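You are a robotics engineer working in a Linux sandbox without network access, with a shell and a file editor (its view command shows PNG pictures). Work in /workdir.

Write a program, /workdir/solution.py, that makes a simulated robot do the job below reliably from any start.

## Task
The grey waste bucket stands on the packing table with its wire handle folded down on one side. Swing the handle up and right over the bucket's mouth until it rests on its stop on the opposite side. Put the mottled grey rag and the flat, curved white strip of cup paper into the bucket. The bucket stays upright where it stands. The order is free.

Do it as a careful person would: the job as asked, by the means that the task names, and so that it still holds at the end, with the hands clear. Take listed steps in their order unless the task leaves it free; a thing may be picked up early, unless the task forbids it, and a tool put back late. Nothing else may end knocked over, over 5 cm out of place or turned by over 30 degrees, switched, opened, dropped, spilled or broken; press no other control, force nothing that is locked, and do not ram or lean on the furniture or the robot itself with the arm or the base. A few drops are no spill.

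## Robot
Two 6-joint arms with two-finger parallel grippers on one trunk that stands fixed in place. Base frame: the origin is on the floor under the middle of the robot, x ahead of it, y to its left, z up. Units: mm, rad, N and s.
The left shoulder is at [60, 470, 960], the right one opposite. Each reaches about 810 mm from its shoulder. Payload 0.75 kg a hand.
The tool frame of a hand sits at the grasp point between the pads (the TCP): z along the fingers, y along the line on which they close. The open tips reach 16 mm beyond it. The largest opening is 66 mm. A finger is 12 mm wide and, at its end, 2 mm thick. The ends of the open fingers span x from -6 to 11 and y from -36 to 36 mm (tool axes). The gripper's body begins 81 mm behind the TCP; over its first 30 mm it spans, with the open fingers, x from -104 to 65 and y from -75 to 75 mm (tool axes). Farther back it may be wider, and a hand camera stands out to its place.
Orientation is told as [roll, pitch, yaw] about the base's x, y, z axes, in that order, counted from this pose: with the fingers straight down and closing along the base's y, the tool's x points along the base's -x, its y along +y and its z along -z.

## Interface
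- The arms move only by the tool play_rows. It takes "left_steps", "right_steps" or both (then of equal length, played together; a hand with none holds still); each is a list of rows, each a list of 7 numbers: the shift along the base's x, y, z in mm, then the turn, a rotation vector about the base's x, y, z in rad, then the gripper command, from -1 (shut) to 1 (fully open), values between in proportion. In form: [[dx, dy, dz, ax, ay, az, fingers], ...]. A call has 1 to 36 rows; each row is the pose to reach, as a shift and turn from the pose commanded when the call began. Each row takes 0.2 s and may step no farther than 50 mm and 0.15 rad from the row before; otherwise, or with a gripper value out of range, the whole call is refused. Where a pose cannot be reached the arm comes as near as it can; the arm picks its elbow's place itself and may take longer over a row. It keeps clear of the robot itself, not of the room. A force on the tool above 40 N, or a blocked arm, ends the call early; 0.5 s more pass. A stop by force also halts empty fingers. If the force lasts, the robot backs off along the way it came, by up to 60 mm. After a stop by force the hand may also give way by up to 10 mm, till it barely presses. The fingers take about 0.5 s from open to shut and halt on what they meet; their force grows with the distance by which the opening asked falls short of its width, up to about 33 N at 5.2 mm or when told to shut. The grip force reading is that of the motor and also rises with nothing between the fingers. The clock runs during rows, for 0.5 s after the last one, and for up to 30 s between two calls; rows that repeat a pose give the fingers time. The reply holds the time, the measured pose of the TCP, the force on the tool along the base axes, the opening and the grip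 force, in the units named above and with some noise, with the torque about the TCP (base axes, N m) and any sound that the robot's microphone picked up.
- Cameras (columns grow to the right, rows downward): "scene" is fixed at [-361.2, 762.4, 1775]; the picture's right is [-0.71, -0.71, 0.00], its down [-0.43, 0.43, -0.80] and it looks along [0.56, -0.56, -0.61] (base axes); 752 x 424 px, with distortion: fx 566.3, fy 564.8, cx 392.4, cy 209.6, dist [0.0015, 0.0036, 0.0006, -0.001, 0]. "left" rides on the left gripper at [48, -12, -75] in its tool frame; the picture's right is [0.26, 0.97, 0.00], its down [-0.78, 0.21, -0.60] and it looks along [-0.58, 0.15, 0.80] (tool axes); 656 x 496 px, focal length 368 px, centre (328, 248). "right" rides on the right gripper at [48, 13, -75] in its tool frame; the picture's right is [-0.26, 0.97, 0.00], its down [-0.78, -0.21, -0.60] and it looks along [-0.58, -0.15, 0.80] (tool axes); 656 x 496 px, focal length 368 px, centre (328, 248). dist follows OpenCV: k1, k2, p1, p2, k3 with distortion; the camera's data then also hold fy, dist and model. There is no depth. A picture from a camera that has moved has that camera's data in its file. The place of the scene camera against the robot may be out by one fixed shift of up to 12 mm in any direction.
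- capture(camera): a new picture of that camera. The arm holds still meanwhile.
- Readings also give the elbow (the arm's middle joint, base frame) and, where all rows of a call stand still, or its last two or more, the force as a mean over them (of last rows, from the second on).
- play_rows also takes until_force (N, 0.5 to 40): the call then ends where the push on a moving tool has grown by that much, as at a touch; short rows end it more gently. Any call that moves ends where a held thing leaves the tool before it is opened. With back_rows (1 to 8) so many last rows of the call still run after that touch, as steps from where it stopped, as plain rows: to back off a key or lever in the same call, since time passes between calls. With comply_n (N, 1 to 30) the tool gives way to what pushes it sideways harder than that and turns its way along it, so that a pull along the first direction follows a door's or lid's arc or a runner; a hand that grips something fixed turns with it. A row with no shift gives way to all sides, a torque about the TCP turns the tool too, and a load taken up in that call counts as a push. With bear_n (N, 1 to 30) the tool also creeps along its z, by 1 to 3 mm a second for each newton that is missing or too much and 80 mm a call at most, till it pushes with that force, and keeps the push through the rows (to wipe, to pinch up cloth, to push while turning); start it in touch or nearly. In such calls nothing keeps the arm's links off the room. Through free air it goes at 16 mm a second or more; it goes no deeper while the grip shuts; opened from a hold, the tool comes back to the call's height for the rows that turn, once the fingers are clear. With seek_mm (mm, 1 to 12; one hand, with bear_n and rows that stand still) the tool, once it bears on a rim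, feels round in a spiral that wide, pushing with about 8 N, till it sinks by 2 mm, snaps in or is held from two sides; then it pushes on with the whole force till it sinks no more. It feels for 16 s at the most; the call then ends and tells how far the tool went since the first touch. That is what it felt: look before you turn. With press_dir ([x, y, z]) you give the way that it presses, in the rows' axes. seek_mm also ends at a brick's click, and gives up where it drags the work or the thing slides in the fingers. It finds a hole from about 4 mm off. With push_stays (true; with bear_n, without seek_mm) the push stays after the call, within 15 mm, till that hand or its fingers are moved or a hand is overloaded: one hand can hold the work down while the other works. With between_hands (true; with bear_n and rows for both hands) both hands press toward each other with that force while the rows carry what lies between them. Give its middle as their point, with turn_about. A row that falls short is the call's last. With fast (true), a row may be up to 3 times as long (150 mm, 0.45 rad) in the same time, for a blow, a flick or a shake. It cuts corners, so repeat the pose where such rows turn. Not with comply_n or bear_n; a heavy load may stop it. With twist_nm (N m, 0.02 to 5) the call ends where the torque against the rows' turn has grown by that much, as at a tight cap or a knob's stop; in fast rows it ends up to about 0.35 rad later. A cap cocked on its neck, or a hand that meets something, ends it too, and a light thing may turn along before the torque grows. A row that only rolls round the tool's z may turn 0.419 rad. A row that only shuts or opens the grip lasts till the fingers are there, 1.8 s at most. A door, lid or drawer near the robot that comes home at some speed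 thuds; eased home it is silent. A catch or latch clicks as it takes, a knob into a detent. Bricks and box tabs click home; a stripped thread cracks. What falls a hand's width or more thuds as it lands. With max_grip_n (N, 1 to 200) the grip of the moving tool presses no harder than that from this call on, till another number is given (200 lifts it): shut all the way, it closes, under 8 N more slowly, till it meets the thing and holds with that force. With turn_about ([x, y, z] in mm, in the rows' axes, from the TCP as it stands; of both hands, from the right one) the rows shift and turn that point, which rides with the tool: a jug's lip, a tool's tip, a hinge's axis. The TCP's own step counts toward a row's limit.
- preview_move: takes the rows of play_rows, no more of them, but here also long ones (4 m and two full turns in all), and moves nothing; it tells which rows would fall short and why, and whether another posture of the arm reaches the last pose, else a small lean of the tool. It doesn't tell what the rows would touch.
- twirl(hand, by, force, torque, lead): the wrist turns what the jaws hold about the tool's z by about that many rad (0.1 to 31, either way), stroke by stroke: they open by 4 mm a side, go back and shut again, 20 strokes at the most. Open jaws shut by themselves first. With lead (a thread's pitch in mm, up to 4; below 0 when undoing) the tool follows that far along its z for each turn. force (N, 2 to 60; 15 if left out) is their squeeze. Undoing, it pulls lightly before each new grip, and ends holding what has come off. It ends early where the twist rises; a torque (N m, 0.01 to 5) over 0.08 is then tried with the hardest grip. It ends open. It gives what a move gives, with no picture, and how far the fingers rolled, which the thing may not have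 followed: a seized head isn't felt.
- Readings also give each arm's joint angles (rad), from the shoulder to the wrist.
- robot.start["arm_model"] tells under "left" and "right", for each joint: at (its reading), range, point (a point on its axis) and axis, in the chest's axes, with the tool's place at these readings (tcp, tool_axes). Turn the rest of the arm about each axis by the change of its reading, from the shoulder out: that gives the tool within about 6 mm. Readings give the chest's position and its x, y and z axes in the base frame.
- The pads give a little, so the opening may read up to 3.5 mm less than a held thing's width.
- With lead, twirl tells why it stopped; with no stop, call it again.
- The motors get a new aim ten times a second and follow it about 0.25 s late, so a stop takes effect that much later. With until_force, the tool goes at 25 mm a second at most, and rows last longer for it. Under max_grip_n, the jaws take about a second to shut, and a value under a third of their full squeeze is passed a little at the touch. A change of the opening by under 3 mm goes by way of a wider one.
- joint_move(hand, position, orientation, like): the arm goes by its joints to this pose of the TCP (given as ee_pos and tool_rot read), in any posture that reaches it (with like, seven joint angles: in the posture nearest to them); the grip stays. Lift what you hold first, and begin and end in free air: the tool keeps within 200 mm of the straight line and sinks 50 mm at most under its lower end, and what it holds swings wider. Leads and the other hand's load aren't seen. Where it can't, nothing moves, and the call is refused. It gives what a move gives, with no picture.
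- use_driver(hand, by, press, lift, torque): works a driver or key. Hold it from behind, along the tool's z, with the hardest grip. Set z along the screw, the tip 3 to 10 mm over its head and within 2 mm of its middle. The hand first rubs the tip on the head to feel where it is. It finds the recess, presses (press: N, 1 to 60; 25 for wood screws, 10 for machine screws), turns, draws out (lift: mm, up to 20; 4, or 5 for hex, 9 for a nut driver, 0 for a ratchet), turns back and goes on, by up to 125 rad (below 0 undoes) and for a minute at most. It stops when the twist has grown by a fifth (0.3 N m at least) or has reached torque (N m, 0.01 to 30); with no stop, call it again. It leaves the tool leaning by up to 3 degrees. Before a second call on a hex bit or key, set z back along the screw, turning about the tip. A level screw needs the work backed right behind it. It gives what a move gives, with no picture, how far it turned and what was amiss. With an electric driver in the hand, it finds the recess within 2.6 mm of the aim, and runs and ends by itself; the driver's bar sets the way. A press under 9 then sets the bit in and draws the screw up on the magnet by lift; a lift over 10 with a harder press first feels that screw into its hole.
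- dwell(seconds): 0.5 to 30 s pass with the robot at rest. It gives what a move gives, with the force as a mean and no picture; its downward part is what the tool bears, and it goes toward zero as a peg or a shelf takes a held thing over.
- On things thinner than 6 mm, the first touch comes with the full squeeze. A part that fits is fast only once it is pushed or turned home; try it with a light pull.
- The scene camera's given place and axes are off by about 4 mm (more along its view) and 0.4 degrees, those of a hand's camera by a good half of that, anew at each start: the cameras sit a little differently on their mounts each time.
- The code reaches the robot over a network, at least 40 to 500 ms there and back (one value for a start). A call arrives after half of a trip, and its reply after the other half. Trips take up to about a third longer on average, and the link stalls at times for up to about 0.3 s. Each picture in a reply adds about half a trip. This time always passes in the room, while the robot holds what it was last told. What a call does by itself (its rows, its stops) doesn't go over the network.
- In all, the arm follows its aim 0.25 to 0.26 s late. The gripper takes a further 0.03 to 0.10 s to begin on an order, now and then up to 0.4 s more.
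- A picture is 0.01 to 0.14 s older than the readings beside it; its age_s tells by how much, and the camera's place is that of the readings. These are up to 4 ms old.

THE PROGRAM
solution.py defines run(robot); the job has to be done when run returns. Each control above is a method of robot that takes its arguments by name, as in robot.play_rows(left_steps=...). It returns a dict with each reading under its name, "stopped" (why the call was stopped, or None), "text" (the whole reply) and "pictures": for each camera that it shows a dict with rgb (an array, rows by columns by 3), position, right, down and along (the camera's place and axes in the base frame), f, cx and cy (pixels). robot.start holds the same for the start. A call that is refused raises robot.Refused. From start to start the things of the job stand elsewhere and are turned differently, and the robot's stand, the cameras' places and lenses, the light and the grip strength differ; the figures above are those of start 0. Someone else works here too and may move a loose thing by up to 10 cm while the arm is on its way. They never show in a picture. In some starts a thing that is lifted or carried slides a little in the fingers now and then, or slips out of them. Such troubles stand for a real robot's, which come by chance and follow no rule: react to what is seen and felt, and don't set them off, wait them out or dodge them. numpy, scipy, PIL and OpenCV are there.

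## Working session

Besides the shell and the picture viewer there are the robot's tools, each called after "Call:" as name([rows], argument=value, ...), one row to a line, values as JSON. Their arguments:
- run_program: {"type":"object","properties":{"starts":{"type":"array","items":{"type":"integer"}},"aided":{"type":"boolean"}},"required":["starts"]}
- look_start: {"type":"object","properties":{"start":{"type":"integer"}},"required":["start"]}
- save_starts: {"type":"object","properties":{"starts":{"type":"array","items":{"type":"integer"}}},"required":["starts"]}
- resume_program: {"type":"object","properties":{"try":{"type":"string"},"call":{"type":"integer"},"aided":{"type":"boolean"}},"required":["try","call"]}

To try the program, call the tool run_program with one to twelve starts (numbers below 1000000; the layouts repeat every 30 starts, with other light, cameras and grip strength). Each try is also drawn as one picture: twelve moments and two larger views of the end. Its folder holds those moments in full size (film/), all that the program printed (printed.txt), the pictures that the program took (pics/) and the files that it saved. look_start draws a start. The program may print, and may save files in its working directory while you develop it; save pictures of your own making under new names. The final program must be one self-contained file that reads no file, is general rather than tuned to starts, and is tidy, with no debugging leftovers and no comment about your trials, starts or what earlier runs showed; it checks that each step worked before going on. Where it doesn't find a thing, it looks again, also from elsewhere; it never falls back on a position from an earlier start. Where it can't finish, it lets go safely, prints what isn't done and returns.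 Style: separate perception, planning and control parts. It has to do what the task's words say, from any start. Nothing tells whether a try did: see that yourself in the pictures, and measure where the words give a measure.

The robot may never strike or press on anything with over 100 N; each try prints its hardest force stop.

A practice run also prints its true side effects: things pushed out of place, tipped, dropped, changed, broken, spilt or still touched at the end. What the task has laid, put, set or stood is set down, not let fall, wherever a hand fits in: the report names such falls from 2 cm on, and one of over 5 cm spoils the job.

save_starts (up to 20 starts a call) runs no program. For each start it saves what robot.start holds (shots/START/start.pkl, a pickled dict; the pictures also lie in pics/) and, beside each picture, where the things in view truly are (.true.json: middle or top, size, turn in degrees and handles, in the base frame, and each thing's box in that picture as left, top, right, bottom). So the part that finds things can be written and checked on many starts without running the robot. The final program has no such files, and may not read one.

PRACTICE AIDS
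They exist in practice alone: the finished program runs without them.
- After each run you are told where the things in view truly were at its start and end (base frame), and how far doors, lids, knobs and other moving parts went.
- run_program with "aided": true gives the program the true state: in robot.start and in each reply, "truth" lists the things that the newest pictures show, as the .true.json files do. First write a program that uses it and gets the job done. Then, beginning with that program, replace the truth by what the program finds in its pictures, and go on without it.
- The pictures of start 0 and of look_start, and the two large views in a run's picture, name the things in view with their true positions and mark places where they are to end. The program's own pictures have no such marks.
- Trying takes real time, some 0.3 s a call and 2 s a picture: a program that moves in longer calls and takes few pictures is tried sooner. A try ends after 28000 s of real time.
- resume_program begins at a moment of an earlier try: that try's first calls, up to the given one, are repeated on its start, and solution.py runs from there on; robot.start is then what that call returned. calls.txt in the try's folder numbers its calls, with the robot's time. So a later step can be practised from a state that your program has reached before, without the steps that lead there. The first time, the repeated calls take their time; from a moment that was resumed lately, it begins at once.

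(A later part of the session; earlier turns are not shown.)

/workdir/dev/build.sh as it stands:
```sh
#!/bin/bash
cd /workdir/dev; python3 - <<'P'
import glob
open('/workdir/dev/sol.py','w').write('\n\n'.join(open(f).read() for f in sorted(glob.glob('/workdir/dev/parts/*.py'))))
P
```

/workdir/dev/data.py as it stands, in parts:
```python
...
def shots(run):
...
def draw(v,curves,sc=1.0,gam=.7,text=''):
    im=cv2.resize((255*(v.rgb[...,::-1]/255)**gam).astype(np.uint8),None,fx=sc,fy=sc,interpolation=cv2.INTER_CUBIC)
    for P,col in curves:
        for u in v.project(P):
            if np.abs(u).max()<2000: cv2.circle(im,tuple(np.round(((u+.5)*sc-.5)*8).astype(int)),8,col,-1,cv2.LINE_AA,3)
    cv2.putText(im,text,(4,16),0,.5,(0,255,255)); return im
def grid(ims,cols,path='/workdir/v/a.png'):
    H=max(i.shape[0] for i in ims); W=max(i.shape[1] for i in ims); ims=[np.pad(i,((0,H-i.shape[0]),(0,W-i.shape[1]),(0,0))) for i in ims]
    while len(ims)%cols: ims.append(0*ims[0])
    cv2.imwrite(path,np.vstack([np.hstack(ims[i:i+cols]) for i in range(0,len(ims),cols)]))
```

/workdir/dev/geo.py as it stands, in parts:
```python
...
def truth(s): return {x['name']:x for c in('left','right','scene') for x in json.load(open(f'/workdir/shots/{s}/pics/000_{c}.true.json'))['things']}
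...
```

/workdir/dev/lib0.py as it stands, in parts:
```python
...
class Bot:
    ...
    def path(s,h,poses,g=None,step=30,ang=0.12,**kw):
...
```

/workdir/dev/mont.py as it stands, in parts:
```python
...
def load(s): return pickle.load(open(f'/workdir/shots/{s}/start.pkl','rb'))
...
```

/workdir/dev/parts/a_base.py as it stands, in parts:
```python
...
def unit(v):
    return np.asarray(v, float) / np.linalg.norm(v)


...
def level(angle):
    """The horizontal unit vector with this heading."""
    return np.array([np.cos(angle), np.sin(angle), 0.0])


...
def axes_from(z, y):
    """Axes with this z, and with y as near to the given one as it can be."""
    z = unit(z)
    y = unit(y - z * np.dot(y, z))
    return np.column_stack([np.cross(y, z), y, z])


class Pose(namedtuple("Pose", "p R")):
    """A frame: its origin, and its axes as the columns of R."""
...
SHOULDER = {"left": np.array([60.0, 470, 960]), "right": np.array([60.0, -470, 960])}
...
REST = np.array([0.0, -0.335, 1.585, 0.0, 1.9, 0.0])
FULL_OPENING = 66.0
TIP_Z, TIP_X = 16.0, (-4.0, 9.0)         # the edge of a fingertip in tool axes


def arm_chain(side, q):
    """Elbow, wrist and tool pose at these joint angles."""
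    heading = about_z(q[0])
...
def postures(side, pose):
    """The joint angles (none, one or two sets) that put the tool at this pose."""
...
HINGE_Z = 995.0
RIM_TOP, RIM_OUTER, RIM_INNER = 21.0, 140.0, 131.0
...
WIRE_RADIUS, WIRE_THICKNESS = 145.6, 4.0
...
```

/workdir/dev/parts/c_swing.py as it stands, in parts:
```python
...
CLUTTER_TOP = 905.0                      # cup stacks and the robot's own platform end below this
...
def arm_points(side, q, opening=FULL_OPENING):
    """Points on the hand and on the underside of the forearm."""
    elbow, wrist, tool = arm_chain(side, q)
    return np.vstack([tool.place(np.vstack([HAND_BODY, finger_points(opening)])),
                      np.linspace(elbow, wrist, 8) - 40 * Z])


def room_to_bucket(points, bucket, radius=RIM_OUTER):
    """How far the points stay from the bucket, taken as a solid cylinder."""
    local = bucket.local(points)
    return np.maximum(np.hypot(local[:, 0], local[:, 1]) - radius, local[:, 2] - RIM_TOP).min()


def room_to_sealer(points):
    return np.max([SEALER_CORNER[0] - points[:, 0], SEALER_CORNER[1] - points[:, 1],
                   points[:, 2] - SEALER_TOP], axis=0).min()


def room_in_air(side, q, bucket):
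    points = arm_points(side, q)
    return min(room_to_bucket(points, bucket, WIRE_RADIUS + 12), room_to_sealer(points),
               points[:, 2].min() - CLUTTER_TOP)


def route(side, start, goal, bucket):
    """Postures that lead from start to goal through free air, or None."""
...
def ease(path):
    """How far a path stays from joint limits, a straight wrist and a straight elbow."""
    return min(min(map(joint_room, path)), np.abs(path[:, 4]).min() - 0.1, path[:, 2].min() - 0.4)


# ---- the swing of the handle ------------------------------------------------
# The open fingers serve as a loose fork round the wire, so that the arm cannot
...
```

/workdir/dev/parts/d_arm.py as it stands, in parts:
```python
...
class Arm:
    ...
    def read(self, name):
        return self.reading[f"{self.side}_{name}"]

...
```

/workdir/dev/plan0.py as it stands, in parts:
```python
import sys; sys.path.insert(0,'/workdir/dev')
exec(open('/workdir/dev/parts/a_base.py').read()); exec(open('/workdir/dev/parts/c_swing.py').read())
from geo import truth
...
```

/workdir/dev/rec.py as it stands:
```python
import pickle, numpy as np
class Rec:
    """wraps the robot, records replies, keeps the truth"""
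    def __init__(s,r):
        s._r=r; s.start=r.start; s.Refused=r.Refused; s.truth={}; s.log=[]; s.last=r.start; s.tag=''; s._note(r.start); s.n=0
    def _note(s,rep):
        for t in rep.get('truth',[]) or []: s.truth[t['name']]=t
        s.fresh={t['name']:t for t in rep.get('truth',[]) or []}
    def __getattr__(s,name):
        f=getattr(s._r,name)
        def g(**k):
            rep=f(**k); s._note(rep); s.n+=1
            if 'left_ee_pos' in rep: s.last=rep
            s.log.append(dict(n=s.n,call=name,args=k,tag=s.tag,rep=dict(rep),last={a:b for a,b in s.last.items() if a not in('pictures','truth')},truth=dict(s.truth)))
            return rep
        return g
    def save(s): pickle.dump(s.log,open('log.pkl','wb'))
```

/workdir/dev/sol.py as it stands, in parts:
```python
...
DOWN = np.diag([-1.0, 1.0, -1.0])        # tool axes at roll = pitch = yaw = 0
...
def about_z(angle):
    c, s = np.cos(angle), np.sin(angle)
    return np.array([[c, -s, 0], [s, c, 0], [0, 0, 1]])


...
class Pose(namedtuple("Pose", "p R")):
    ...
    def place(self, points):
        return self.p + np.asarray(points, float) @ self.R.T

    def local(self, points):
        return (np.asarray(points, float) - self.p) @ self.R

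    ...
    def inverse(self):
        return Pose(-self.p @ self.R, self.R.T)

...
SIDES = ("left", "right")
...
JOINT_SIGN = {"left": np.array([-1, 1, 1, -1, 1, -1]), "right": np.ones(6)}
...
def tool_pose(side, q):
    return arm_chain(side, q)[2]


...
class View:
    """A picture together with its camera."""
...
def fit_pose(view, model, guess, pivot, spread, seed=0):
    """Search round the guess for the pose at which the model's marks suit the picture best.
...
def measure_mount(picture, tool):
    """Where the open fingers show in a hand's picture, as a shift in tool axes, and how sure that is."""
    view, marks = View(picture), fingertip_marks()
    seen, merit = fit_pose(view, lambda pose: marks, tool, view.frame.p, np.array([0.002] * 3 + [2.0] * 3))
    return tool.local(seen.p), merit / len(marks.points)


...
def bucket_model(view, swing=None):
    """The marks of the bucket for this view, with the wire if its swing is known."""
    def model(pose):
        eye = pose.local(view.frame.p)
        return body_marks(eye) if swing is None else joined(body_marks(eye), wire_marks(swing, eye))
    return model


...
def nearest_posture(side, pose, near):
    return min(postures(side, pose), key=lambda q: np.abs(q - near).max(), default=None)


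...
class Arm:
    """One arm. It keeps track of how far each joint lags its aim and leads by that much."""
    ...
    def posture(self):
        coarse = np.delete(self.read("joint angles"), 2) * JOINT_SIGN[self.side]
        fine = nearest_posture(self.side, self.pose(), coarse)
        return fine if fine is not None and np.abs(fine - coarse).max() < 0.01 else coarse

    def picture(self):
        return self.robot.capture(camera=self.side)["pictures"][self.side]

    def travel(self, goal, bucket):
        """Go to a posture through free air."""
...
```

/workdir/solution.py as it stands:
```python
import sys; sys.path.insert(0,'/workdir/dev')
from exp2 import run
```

View /workdir/v/a.png

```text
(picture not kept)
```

```bash
cd /workdir; python3 - <<'P'
import sys; sys.path.insert(0,'dev')
from data import *
ims=[]
for run in('005_start1','005_start2','005_start4'):
    D=shots(run)
    for tag,side,k in(('over','left',0),('over','right',0),('paper','left',0),('cotto','right',0)):
        d=[x for x in D if x['tag']==tag and x['side']==side][k]
        ims.append(draw(View(d['pic'],side),[],.7,1.0,run[-6:]+tag+side))
grid(ims,4)
P
```

```text
(no output)
```

View /workdir/v/a.png

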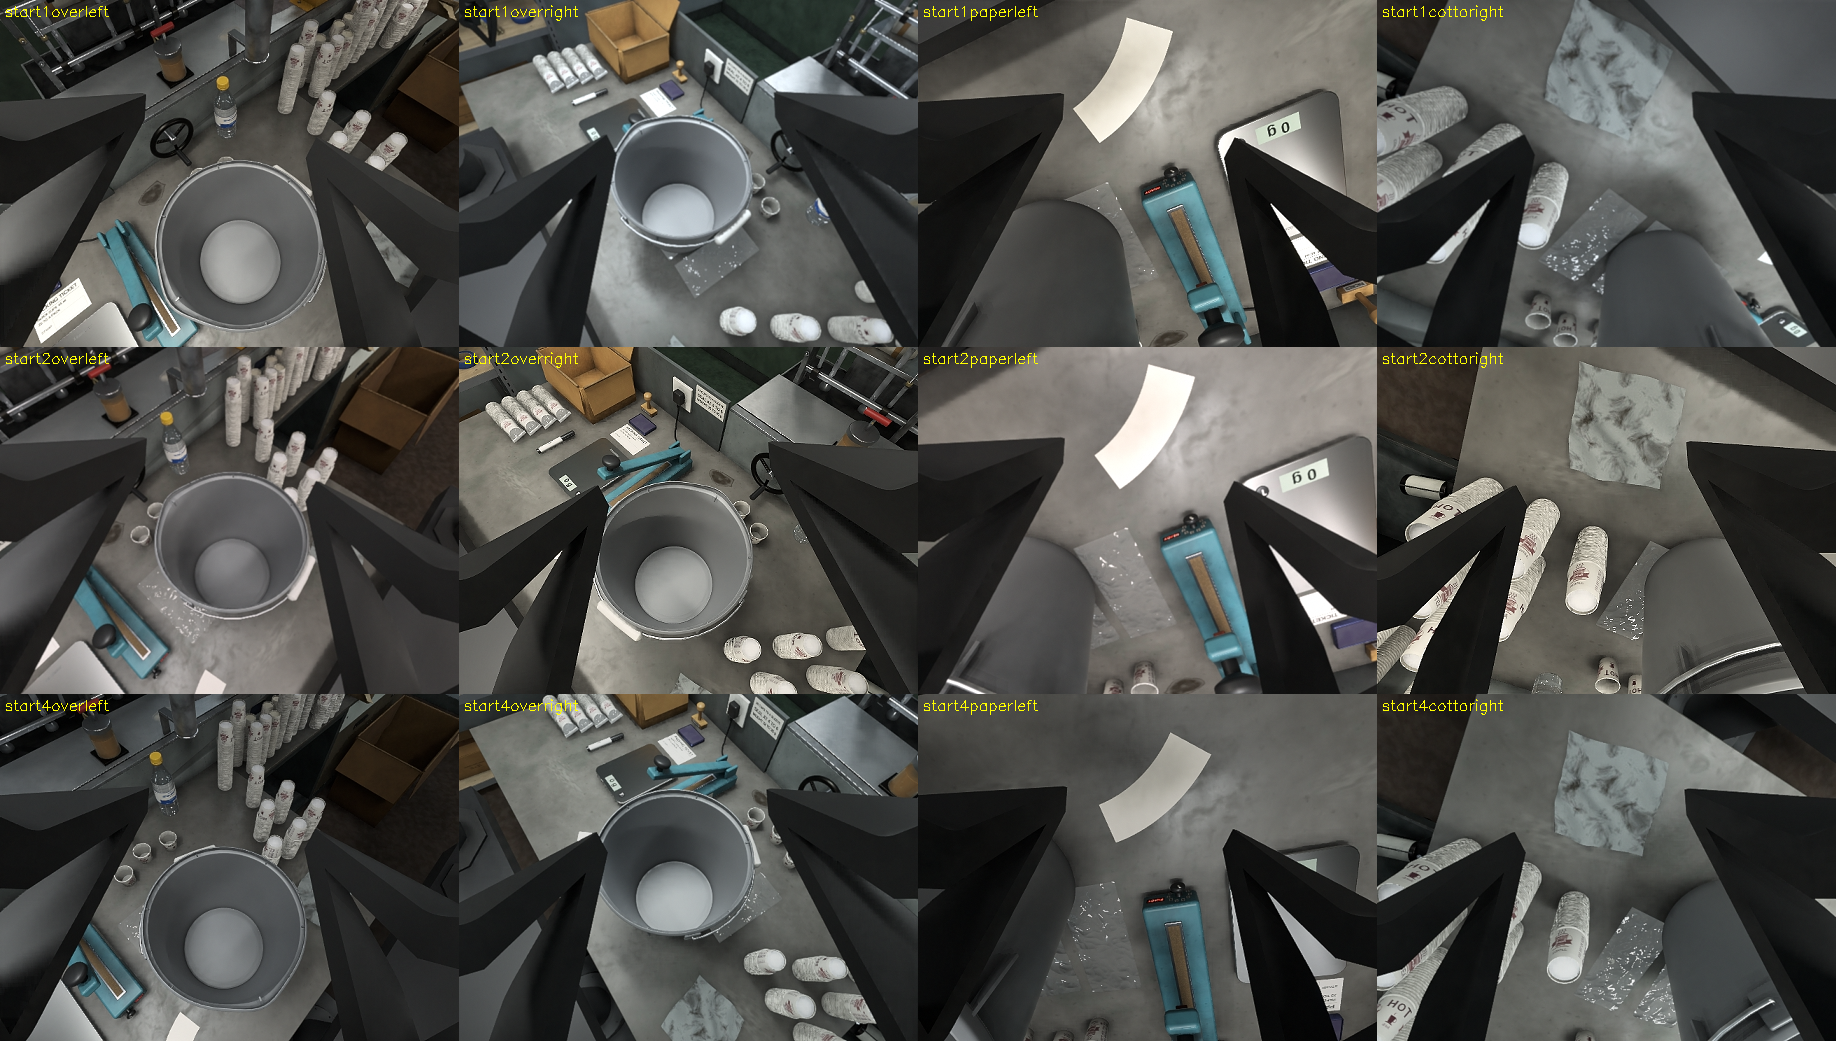

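```bash
cd /workdir/dev; cat > t5.py <<'P'
from data import *
import pickle
res={}
for run in('007_start1','007_start2','007_start3','007_start4'):
    D=shots(run); side=D[0]['side']; m=np.median([measure_mount(d['pic'],d['tool'])[0] for d in D[:8]],0)
    log={l['n']:l for l in pickle.load(open(f'/workdir/runs/{run}/log.pkl','rb'))}
    obs=[]
    for d in D:
        v=View(d['pic'],side); T=d['tool']
        F,s=max((fit_pose(v,bucket_model(v,d['swing']),d['B'],T.p,np.r_[.04,.04,.04,6,6,6],k) for k in range(3)),key=lambda x:x[1])
        if d['tag']=='mid': continue
        q=np.delete(log[d['n']]['last'][side+'_joint angles'],2)*JOINT_SIGN[side]; q=nearest_posture(side,T,q)
        obs.append(dict(tag=d['tag'],q=q,T=T,F=F,B=d['B'],m=m))
    res[run]=(side,obs)
pickle.dump(res,open('t5.pkl','wb'))
P
python3 t5.py; cat > t6.py <<'P'
from data import *
res=pickle.load(open('t5.pkl','rb'))
for run,(side,obs) in res.items():
    print(run,side)
    def resid(x,obs):
        r=[]
        for o in obs:
            T=tool_pose(side,o['q']+x[:6]); T0=tool_pose(side,o['q'])
            Fm=T@(o['T'].inverse()@o['F'])   # bucket as the corrected arm puts it
            tip=o['F'].local(o['T'].p); e=Fm.place(tip)-o['B'].place(tip)-np.r_[x[6:8],0]
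            r.append(np.r_[Fm.R[:2,2]*150,Fm.p-o['B'].p-np.r_[x[6:8],0]])
        return np.array(r)
    f=least_squares(lambda x:np.r_[resid(x,obs).ravel(),x[:6]*50,x[6:]*.3],np.zeros(8),loss='soft_l1')
    print('  offsets mrad',f.x[:6]*1e3,f.x[6:])
    r0=resid(np.zeros(8),obs); r=resid(f.x,obs)
    for o,a,b in list(zip(obs,r0,r))[::2]: print('  %-16s'%o['tag'],'tilt',np.degrees(a[:2]/150),'pos',a[2:],'-> tilt',np.degrees(b[:2]/150),'pos',b[2:])
P
python3 t6.py
```

```text
007_start1 left
  offsets mrad [-23.1  16.2 -16.5  83.9  12.5 -46.9] [ 3.2 -0.1]
  hover            tilt [ 4.9 -1.7] pos [ -2.6  17.3 -18.6] -> tilt [-0.1  0.2] pos [0.1 0.1 0.7]
  up1 (143, -26)   tilt [ 4.6 -1.4] pos [  1.   21.1 -16.5] -> tilt [0.1 0. ] pos [-0.2  0.3 -0.6]
  up3 (139.5, -9)  tilt [ 4.7 -1.2] pos [ -0.2  20.6 -16.4] -> tilt [0.1 0.1] pos [-0.2  0.3 -0.2]
  up5 (138.5, 13)  tilt [ 5.5 -0.7] pos [  0.3  20.2 -15.2] -> tilt [0.8 0.6] pos [1.6 0.9 1.5]
  up7 (134, 29)    tilt [ 5.  -0.9] pos [ -2.7  18.7 -17.1] -> tilt [0.2 0.3] pos [-0.1 -0.1  0. ]
  carry138         tilt [ 3.5 -0.3] pos [ -4.9  11.1 -15.6] -> tilt [-0.2 -0.5] pos [ 0.9 -2.1 -0.5]
  dn(129, 36)      tilt [ 3.3 -0.3] pos [ -2.6  11.  -15.2] -> tilt [-0.2 -0.6] pos [ 0.2 -3.8 -0.7]
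  dn(147, 24)      tilt [ 3.5 -0. ] pos [ -1.9  16.1 -15.5] -> tilt [ 0.  -0.2] pos [-0.5 -0.  -0.1]
  away             tilt [ 3.9 -0.1] pos [ -6.2  15.  -19.9] -> tilt [ 0.1 -0.1] pos [-0.1  1.   0.5]
007_start2 right
  offsets mrad [ 17.5  19.2 -24.6 -56.7  -0.7  21.6] [3. 1.]
  hover            tilt [ 1.  -1.9] pos [ 4.5 -5.   6.9] -> tilt [0.1 0.1] pos [-0.3 -0.2  0.8]
  up1 (143, -26)   tilt [ 0.9 -1.8] pos [ 10.8 -12.1   4.5] -> tilt [ 0.2 -0.1] pos [ 1.  -0.5 -0.7]
  up3 (139.5, -9)  tilt [ 1.  -1.5] pos [  8.7 -10.3   5. ] -> tilt [0.3 0.2] pos [-0.3  0.2 -0.1]
  up5 (138.5, 13)  tilt [ 0.9 -1.8] pos [ 7.5 -8.6  5. ] -> tilt [0.1 0. ] pos [-0.1  0.3 -0.2]
  up7 (134, 29)    tilt [ 0.7 -1.9] pos [ 8.5 -7.4  4.7] -> tilt [-0.1 -0.1] pos [ 1.9  0.3 -0.7]
  carry138         tilt [-0.6 -1.5] pos [ 6.4 -0.1 16.2] -> tilt [-0.9  1. ] pos [-0.5  2.5  2.1]
  dn(129, 36)      tilt [ 0.  -2.6] pos [ 6.8 -2.6 15.4] -> tilt [-0.2 -0.1] pos [ 0.3 -0.6  0.8]
  dn(147, 24)      tilt [-0.  -2.7] pos [ 6.8 -2.6 15.5] -> tilt [-0.2 -0.1] pos [-0.4 -0.3 -0.1]
  away             tilt [-0.3 -2.6] pos [ 5.2 -1.8 18.2] -> tilt [-0.2  0.1] pos [-0.3 -1.3  0.1]
007_start3 left
  offsets mrad [-17.9  -0.6  -6.9  49.9  20.8  50. ] [-1.2  2.6]
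  hover            tilt [2.9 2.2] pos [ -8.   17.8 -23.6] -> tilt [0.  0.1] pos [-0.6 -0.7 -0. ]
  up1 (143, -26)   tilt [2.2 2.3] pos [ -1.6  24.7 -17.1] -> tilt [-0. -0.] pos [ 0.3  0.1 -0. ]
  up3 (139.5, -9)  tilt [2.3 2.3] pos [ -2.4  22.9 -17.2] -> tilt [-0.  0.] pos [ 0.  -0.1  0.2]
  up5 (138.5, 13)  tilt [2.5 2.4] pos [ -3.1  21.7 -17.8] -> tilt [0.  0.1] pos [ 0.2  0.5 -0.1]
  up7 (134, 29)    tilt [2.8 2.5] pos [ -4.1  18.6 -18.3] -> tilt [0.2 0.1] pos [ 0.1 -1.2  0.2]
  carry138         tilt [2.8 3.1] pos [ 3.9 13.5 -8.5] -> tilt [-0.3  0.1] pos [-0.3 -1.  -1. ]
  dn(129, 36)      tilt [2.9 3.1] pos [ 7.1 15.5 -4.4] -> tilt [-0.  -0.1] pos [-0.   0.5  0.2]
  dn(147, 24)      tilt [2.8 3.2] pos [ 9.5 18.  -3.5] -> tilt [ 0.1 -0.1] pos [-0.1  1.1  0. ]
  away             tilt [3.3 3.4] pos [ 7.5 14.4 -3.1] -> tilt [ 0.2 -0. ] pos [-0.1  1.   0.3]
007_start4 right
  offsets mrad [ -9.2  16.1 -20.4  19.9  45.7 -35.2] [1.4 3.7]
  hover            tilt [2.3 1.9] pos [-23.7  -2.1  -3.6] -> tilt [-0.4  0. ] pos [ 0.5 -0.1  0.7]
  up1 (143, -26)   tilt [2.3 1.5] pos [-20.3   1.5  -1.4] -> tilt [-0.4  0.1] pos [ 0.1  0.2 -0. ]
  up3 (139.5, -9)  tilt [2.2 1.7] pos [-21.7   0.8  -2.4] -> tilt [-0.4  0.1] pos [-0.9  0.3 -0.1]
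  up5 (138.5, 13)  tilt [2.3 2.2] pos [-22.4   1.   -2.9] -> tilt [-0.3  0.4] pos [-1.3  1.4  0.3]
  up7 (134, 29)    tilt [2.9 3.2] pos [-14.7  -4.4  -1.3] -> tilt [0.4 1.2] pos [ 6.5 -3.2  3.1]
  carry138         tilt [3.4 1. ] pos [-18.2   5.5  -9.8] -> tilt [ 1.  -0.2] pos [ 3.5  2.  -1.4]
  dn(129, 36)      tilt [3. 1.] pos [-20.6   5.9  -9.4] -> tilt [ 0.6 -0.1] pos [ 0.3  1.2 -1. ]
  dn(147, 24)      tilt [2.2 0.5] pos [-23.4   4.9  -8.8] -> tilt [-0.1 -0.3] pos [-2.2 -1.1 -0.6]
  away             tilt [2.2 0.8] pos [-24.9   6.  -10.9] -> tilt [-0.1 -0.2] pos [-1.8  0.1  0.6]
```

```bash
cd /workdir/dev; python3 - <<'P'
import re
a=open('parts/a_base.py').read()
a=a.replace('''TIP_Z, TIP_X = 16.0, (-4.0, 9.0)         # the edge of a fingertip in tool axes
''','''TIP_Z, TIP_X = 16.0, (-4.0, 9.0)         # the edge of a fingertip in tool axes
# Each hand's camera, and its line of sight through the wide gap between the fingers, in tool axes.
EYE = {"left": np.array([48.0, -12.5, -75]), "right": np.array([48.0, 12.5, -75])}
GAZE = {"left": unit([-0.72, 0.19, 0.67]), "right": unit([-0.72, -0.19, 0.67])}
''')
open('parts/a_base.py','w').write(a)
c=open('parts/c_swing.py').read()
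c=c.replace('''    points = arm_points(side, q)
    return min(room_to_bucket(points, bucket, WIRE_RADIUS + 12), room_to_sealer(points),
               points[:, 2].min() - CLUTTER_TOP)
''','''    points = arm_points(side, q)
    if bucket is None:
        return points[:, 2].min() - HINGE_Z - RIM_TOP
    return min(room_to_bucket(points, bucket, WIRE_RADIUS + 12), room_to_sealer(points),
               points[:, 2].min() - CLUTTER_TOP)
''')
c=c.replace('''# ---- the swing of the handle''','''def plan_look(side, spot, distance, bucket, near, least_lean=0.0):
    """A posture from which the hand's camera looks down on the spot, as steeply as the arm allows."""
    away = spot - SHOULDER[side]
    heading = np.arctan2(away[1], away[0])
    frame, found = axes_from(GAZE[side], Y).T, []
    for lean, roll in itertools.product(np.arange(least_lean, 1.0, 0.07), np.arange(0, 6.2, np.pi / 10)):
        sight = np.sin(lean) * level(heading) - np.cos(lean) * Z
        axes = axes_from(sight, level(heading + roll)) @ frame
        for q in postures(side, Pose(spot - distance * sight - axes @ EYE[side], axes)):
            if ease(q[None]) > 0.15 and room_in_air(side, q, bucket) > 45:
                found.append((lean + 0.03 * np.abs(q - near).sum(), q))
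    return min(found, key=lambda choice: choice[0])[1] if found else None


# ---- the swing of the handle''')
open('parts/c_swing.py','w').write(c)
P
./build.sh; cat > t7.py <<'P'
from data import *
np.set_printoptions(precision=2)
for side,sg in(('left',1),('right',-1)):
  for spot,d,ll in(((440,50,995),450,0),((544,139,995),450,0),((544,-23,995),450,0),((340,0,995),450,0),((440,50,995),380,0),((320,sg*260,750),520,0),((320,sg*260,750),600,0),((300,sg*200,750),560,0)):
    q=plan_look(side,np.array(spot,float),d,None,REST,ll)
    if q is None: print(side,spot,d,None); continue
    T=tool_pose(side,q); print(side,spot,d,q,'lean %.0f'%np.degrees(np.arccos(-(T.R@GAZE[side])[2])),T.p.round())
P
time python3 t7.py
```

```text
left (440, 50, 995) 450 [-0.67  0.1   0.79 -0.49  1.25 -2.33] lean 16 [ 379.  103. 1350.]
left (544, 139, 995) 450 [-0.44  0.2   0.64 -0.47  1.29 -2.36] lean 16 [ 472.  177. 1350.]
left (544, -23, 995) 450 [-0.66  0.27  0.7  -0.5   1.03 -2.27] lean 24 [ 447.   63. 1335.]
left (340, 0, 995) 450 [-0.98  0.15  0.65 -0.15  1.3  -2.73] lean 12 [ 310.   45. 1355.]
left (440, 50, 995) 380 [-0.7   0.35  0.58 -0.45  1.35 -2.37] lean 8 [ 419.   59. 1288.]
left (320, 260, 750) 520 [-0.3  -0.06  1.45 -0.86  1.84 -1.31] lean 0 [ 309.  240. 1183.]
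left (320, 260, 750) 600 [-0.29 -0.11  1.22 -0.86  1.8  -1.72] lean 0 [ 316.  238. 1263.]
left (300, 200, 750) 560 [-0.49 -0.08  1.33 -0.83  1.68 -1.64] lean 0 [ 292.  179. 1223.]
right (440, 50, 995) 450 [0.8  0.26 0.63 0.48 1.17 2.33] lean 20 [ 371.  -29. 1343.]
right (544, 139, 995) 450 [0.79 0.29 0.85 0.6  0.74 2.13] lean 32 [ 429.    7. 1314.]
right (544, -23, 995) 450 [0.7  0.26 0.65 0.15 1.05 2.71] lean 20 [ 466.  -91. 1344.]
right (340, 0, 995) 450 [0.98 0.15 0.65 0.15 1.3  2.73] lean 12 [ 310.  -45. 1355.]
right (440, 50, 995) 380 [0.81 0.36 0.67 0.48 1.12 2.29] lean 16 [ 396.    6. 1282.]
right (320, -260, 750) 520 [ 0.3  -0.06  1.45  0.86  1.84  1.31] lean 0 [ 309. -240. 1183.]
right (320, -260, 750) 600 [ 0.29 -0.11  1.22  0.86  1.8   1.72] lean 0 [ 316. -238. 1263.]
right (300, -200, 750) 560 [ 0.49 -0.08  1.33  0.83  1.68  1.64] lean 0 [ 292. -179. 1223.]
real	0m1.074s
user	0m1.177s
sys	0m0.042s
```

```bash
cd /workdir/dev; cat > exp3.py <<'P'
from sol import *
from rec import Rec
def run(robot):
    robot=Rec(robot); arms={s:Arm(robot,s) for s in SIDES}; T=dict(robot.truth)
    def snap(arm,tag): robot.tag=tag; arm.picture()
    try:
        for side,sg,name in(('left',1,'paper cup blank'),('right',-1,'cotton rag')):
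            arm=arms[side]
            arm.travel(plan_look(side,np.array([320.,sg*240,750]),560,None,arm.posture()),None); snap(arm,'survey')
            arm.travel(plan_look(side,np.array([450.,55,995]),450,None,arm.posture()),None); snap(arm,'over0')
            b=robot.truth['waste bucket']; B=Pose(np.array([*b['centre'][:2],995.]),about_z(np.radians(b['yaw'])-np.pi/2))
            arm.travel(plan_look(side,B.p,370,B,arm.posture()),B); snap(arm,'over1')
            c=np.array(robot.truth[name]['centre']); R=about_z(-sg*.5)@DOWN
            arm.travel(nearest_posture(side,Pose(np.r_[c[0]-45,c[1]+sg*20,960],R),REST),B); snap(arm,'near')
            arm.travel(REST,B)
    finally: robot.save()
P
cd ..; sed -i 's/exp2/exp3/' solution.py; cat solution.py
```

```text
import sys; sys.path.insert(0,'/workdir/dev')
from exp3 import run
```

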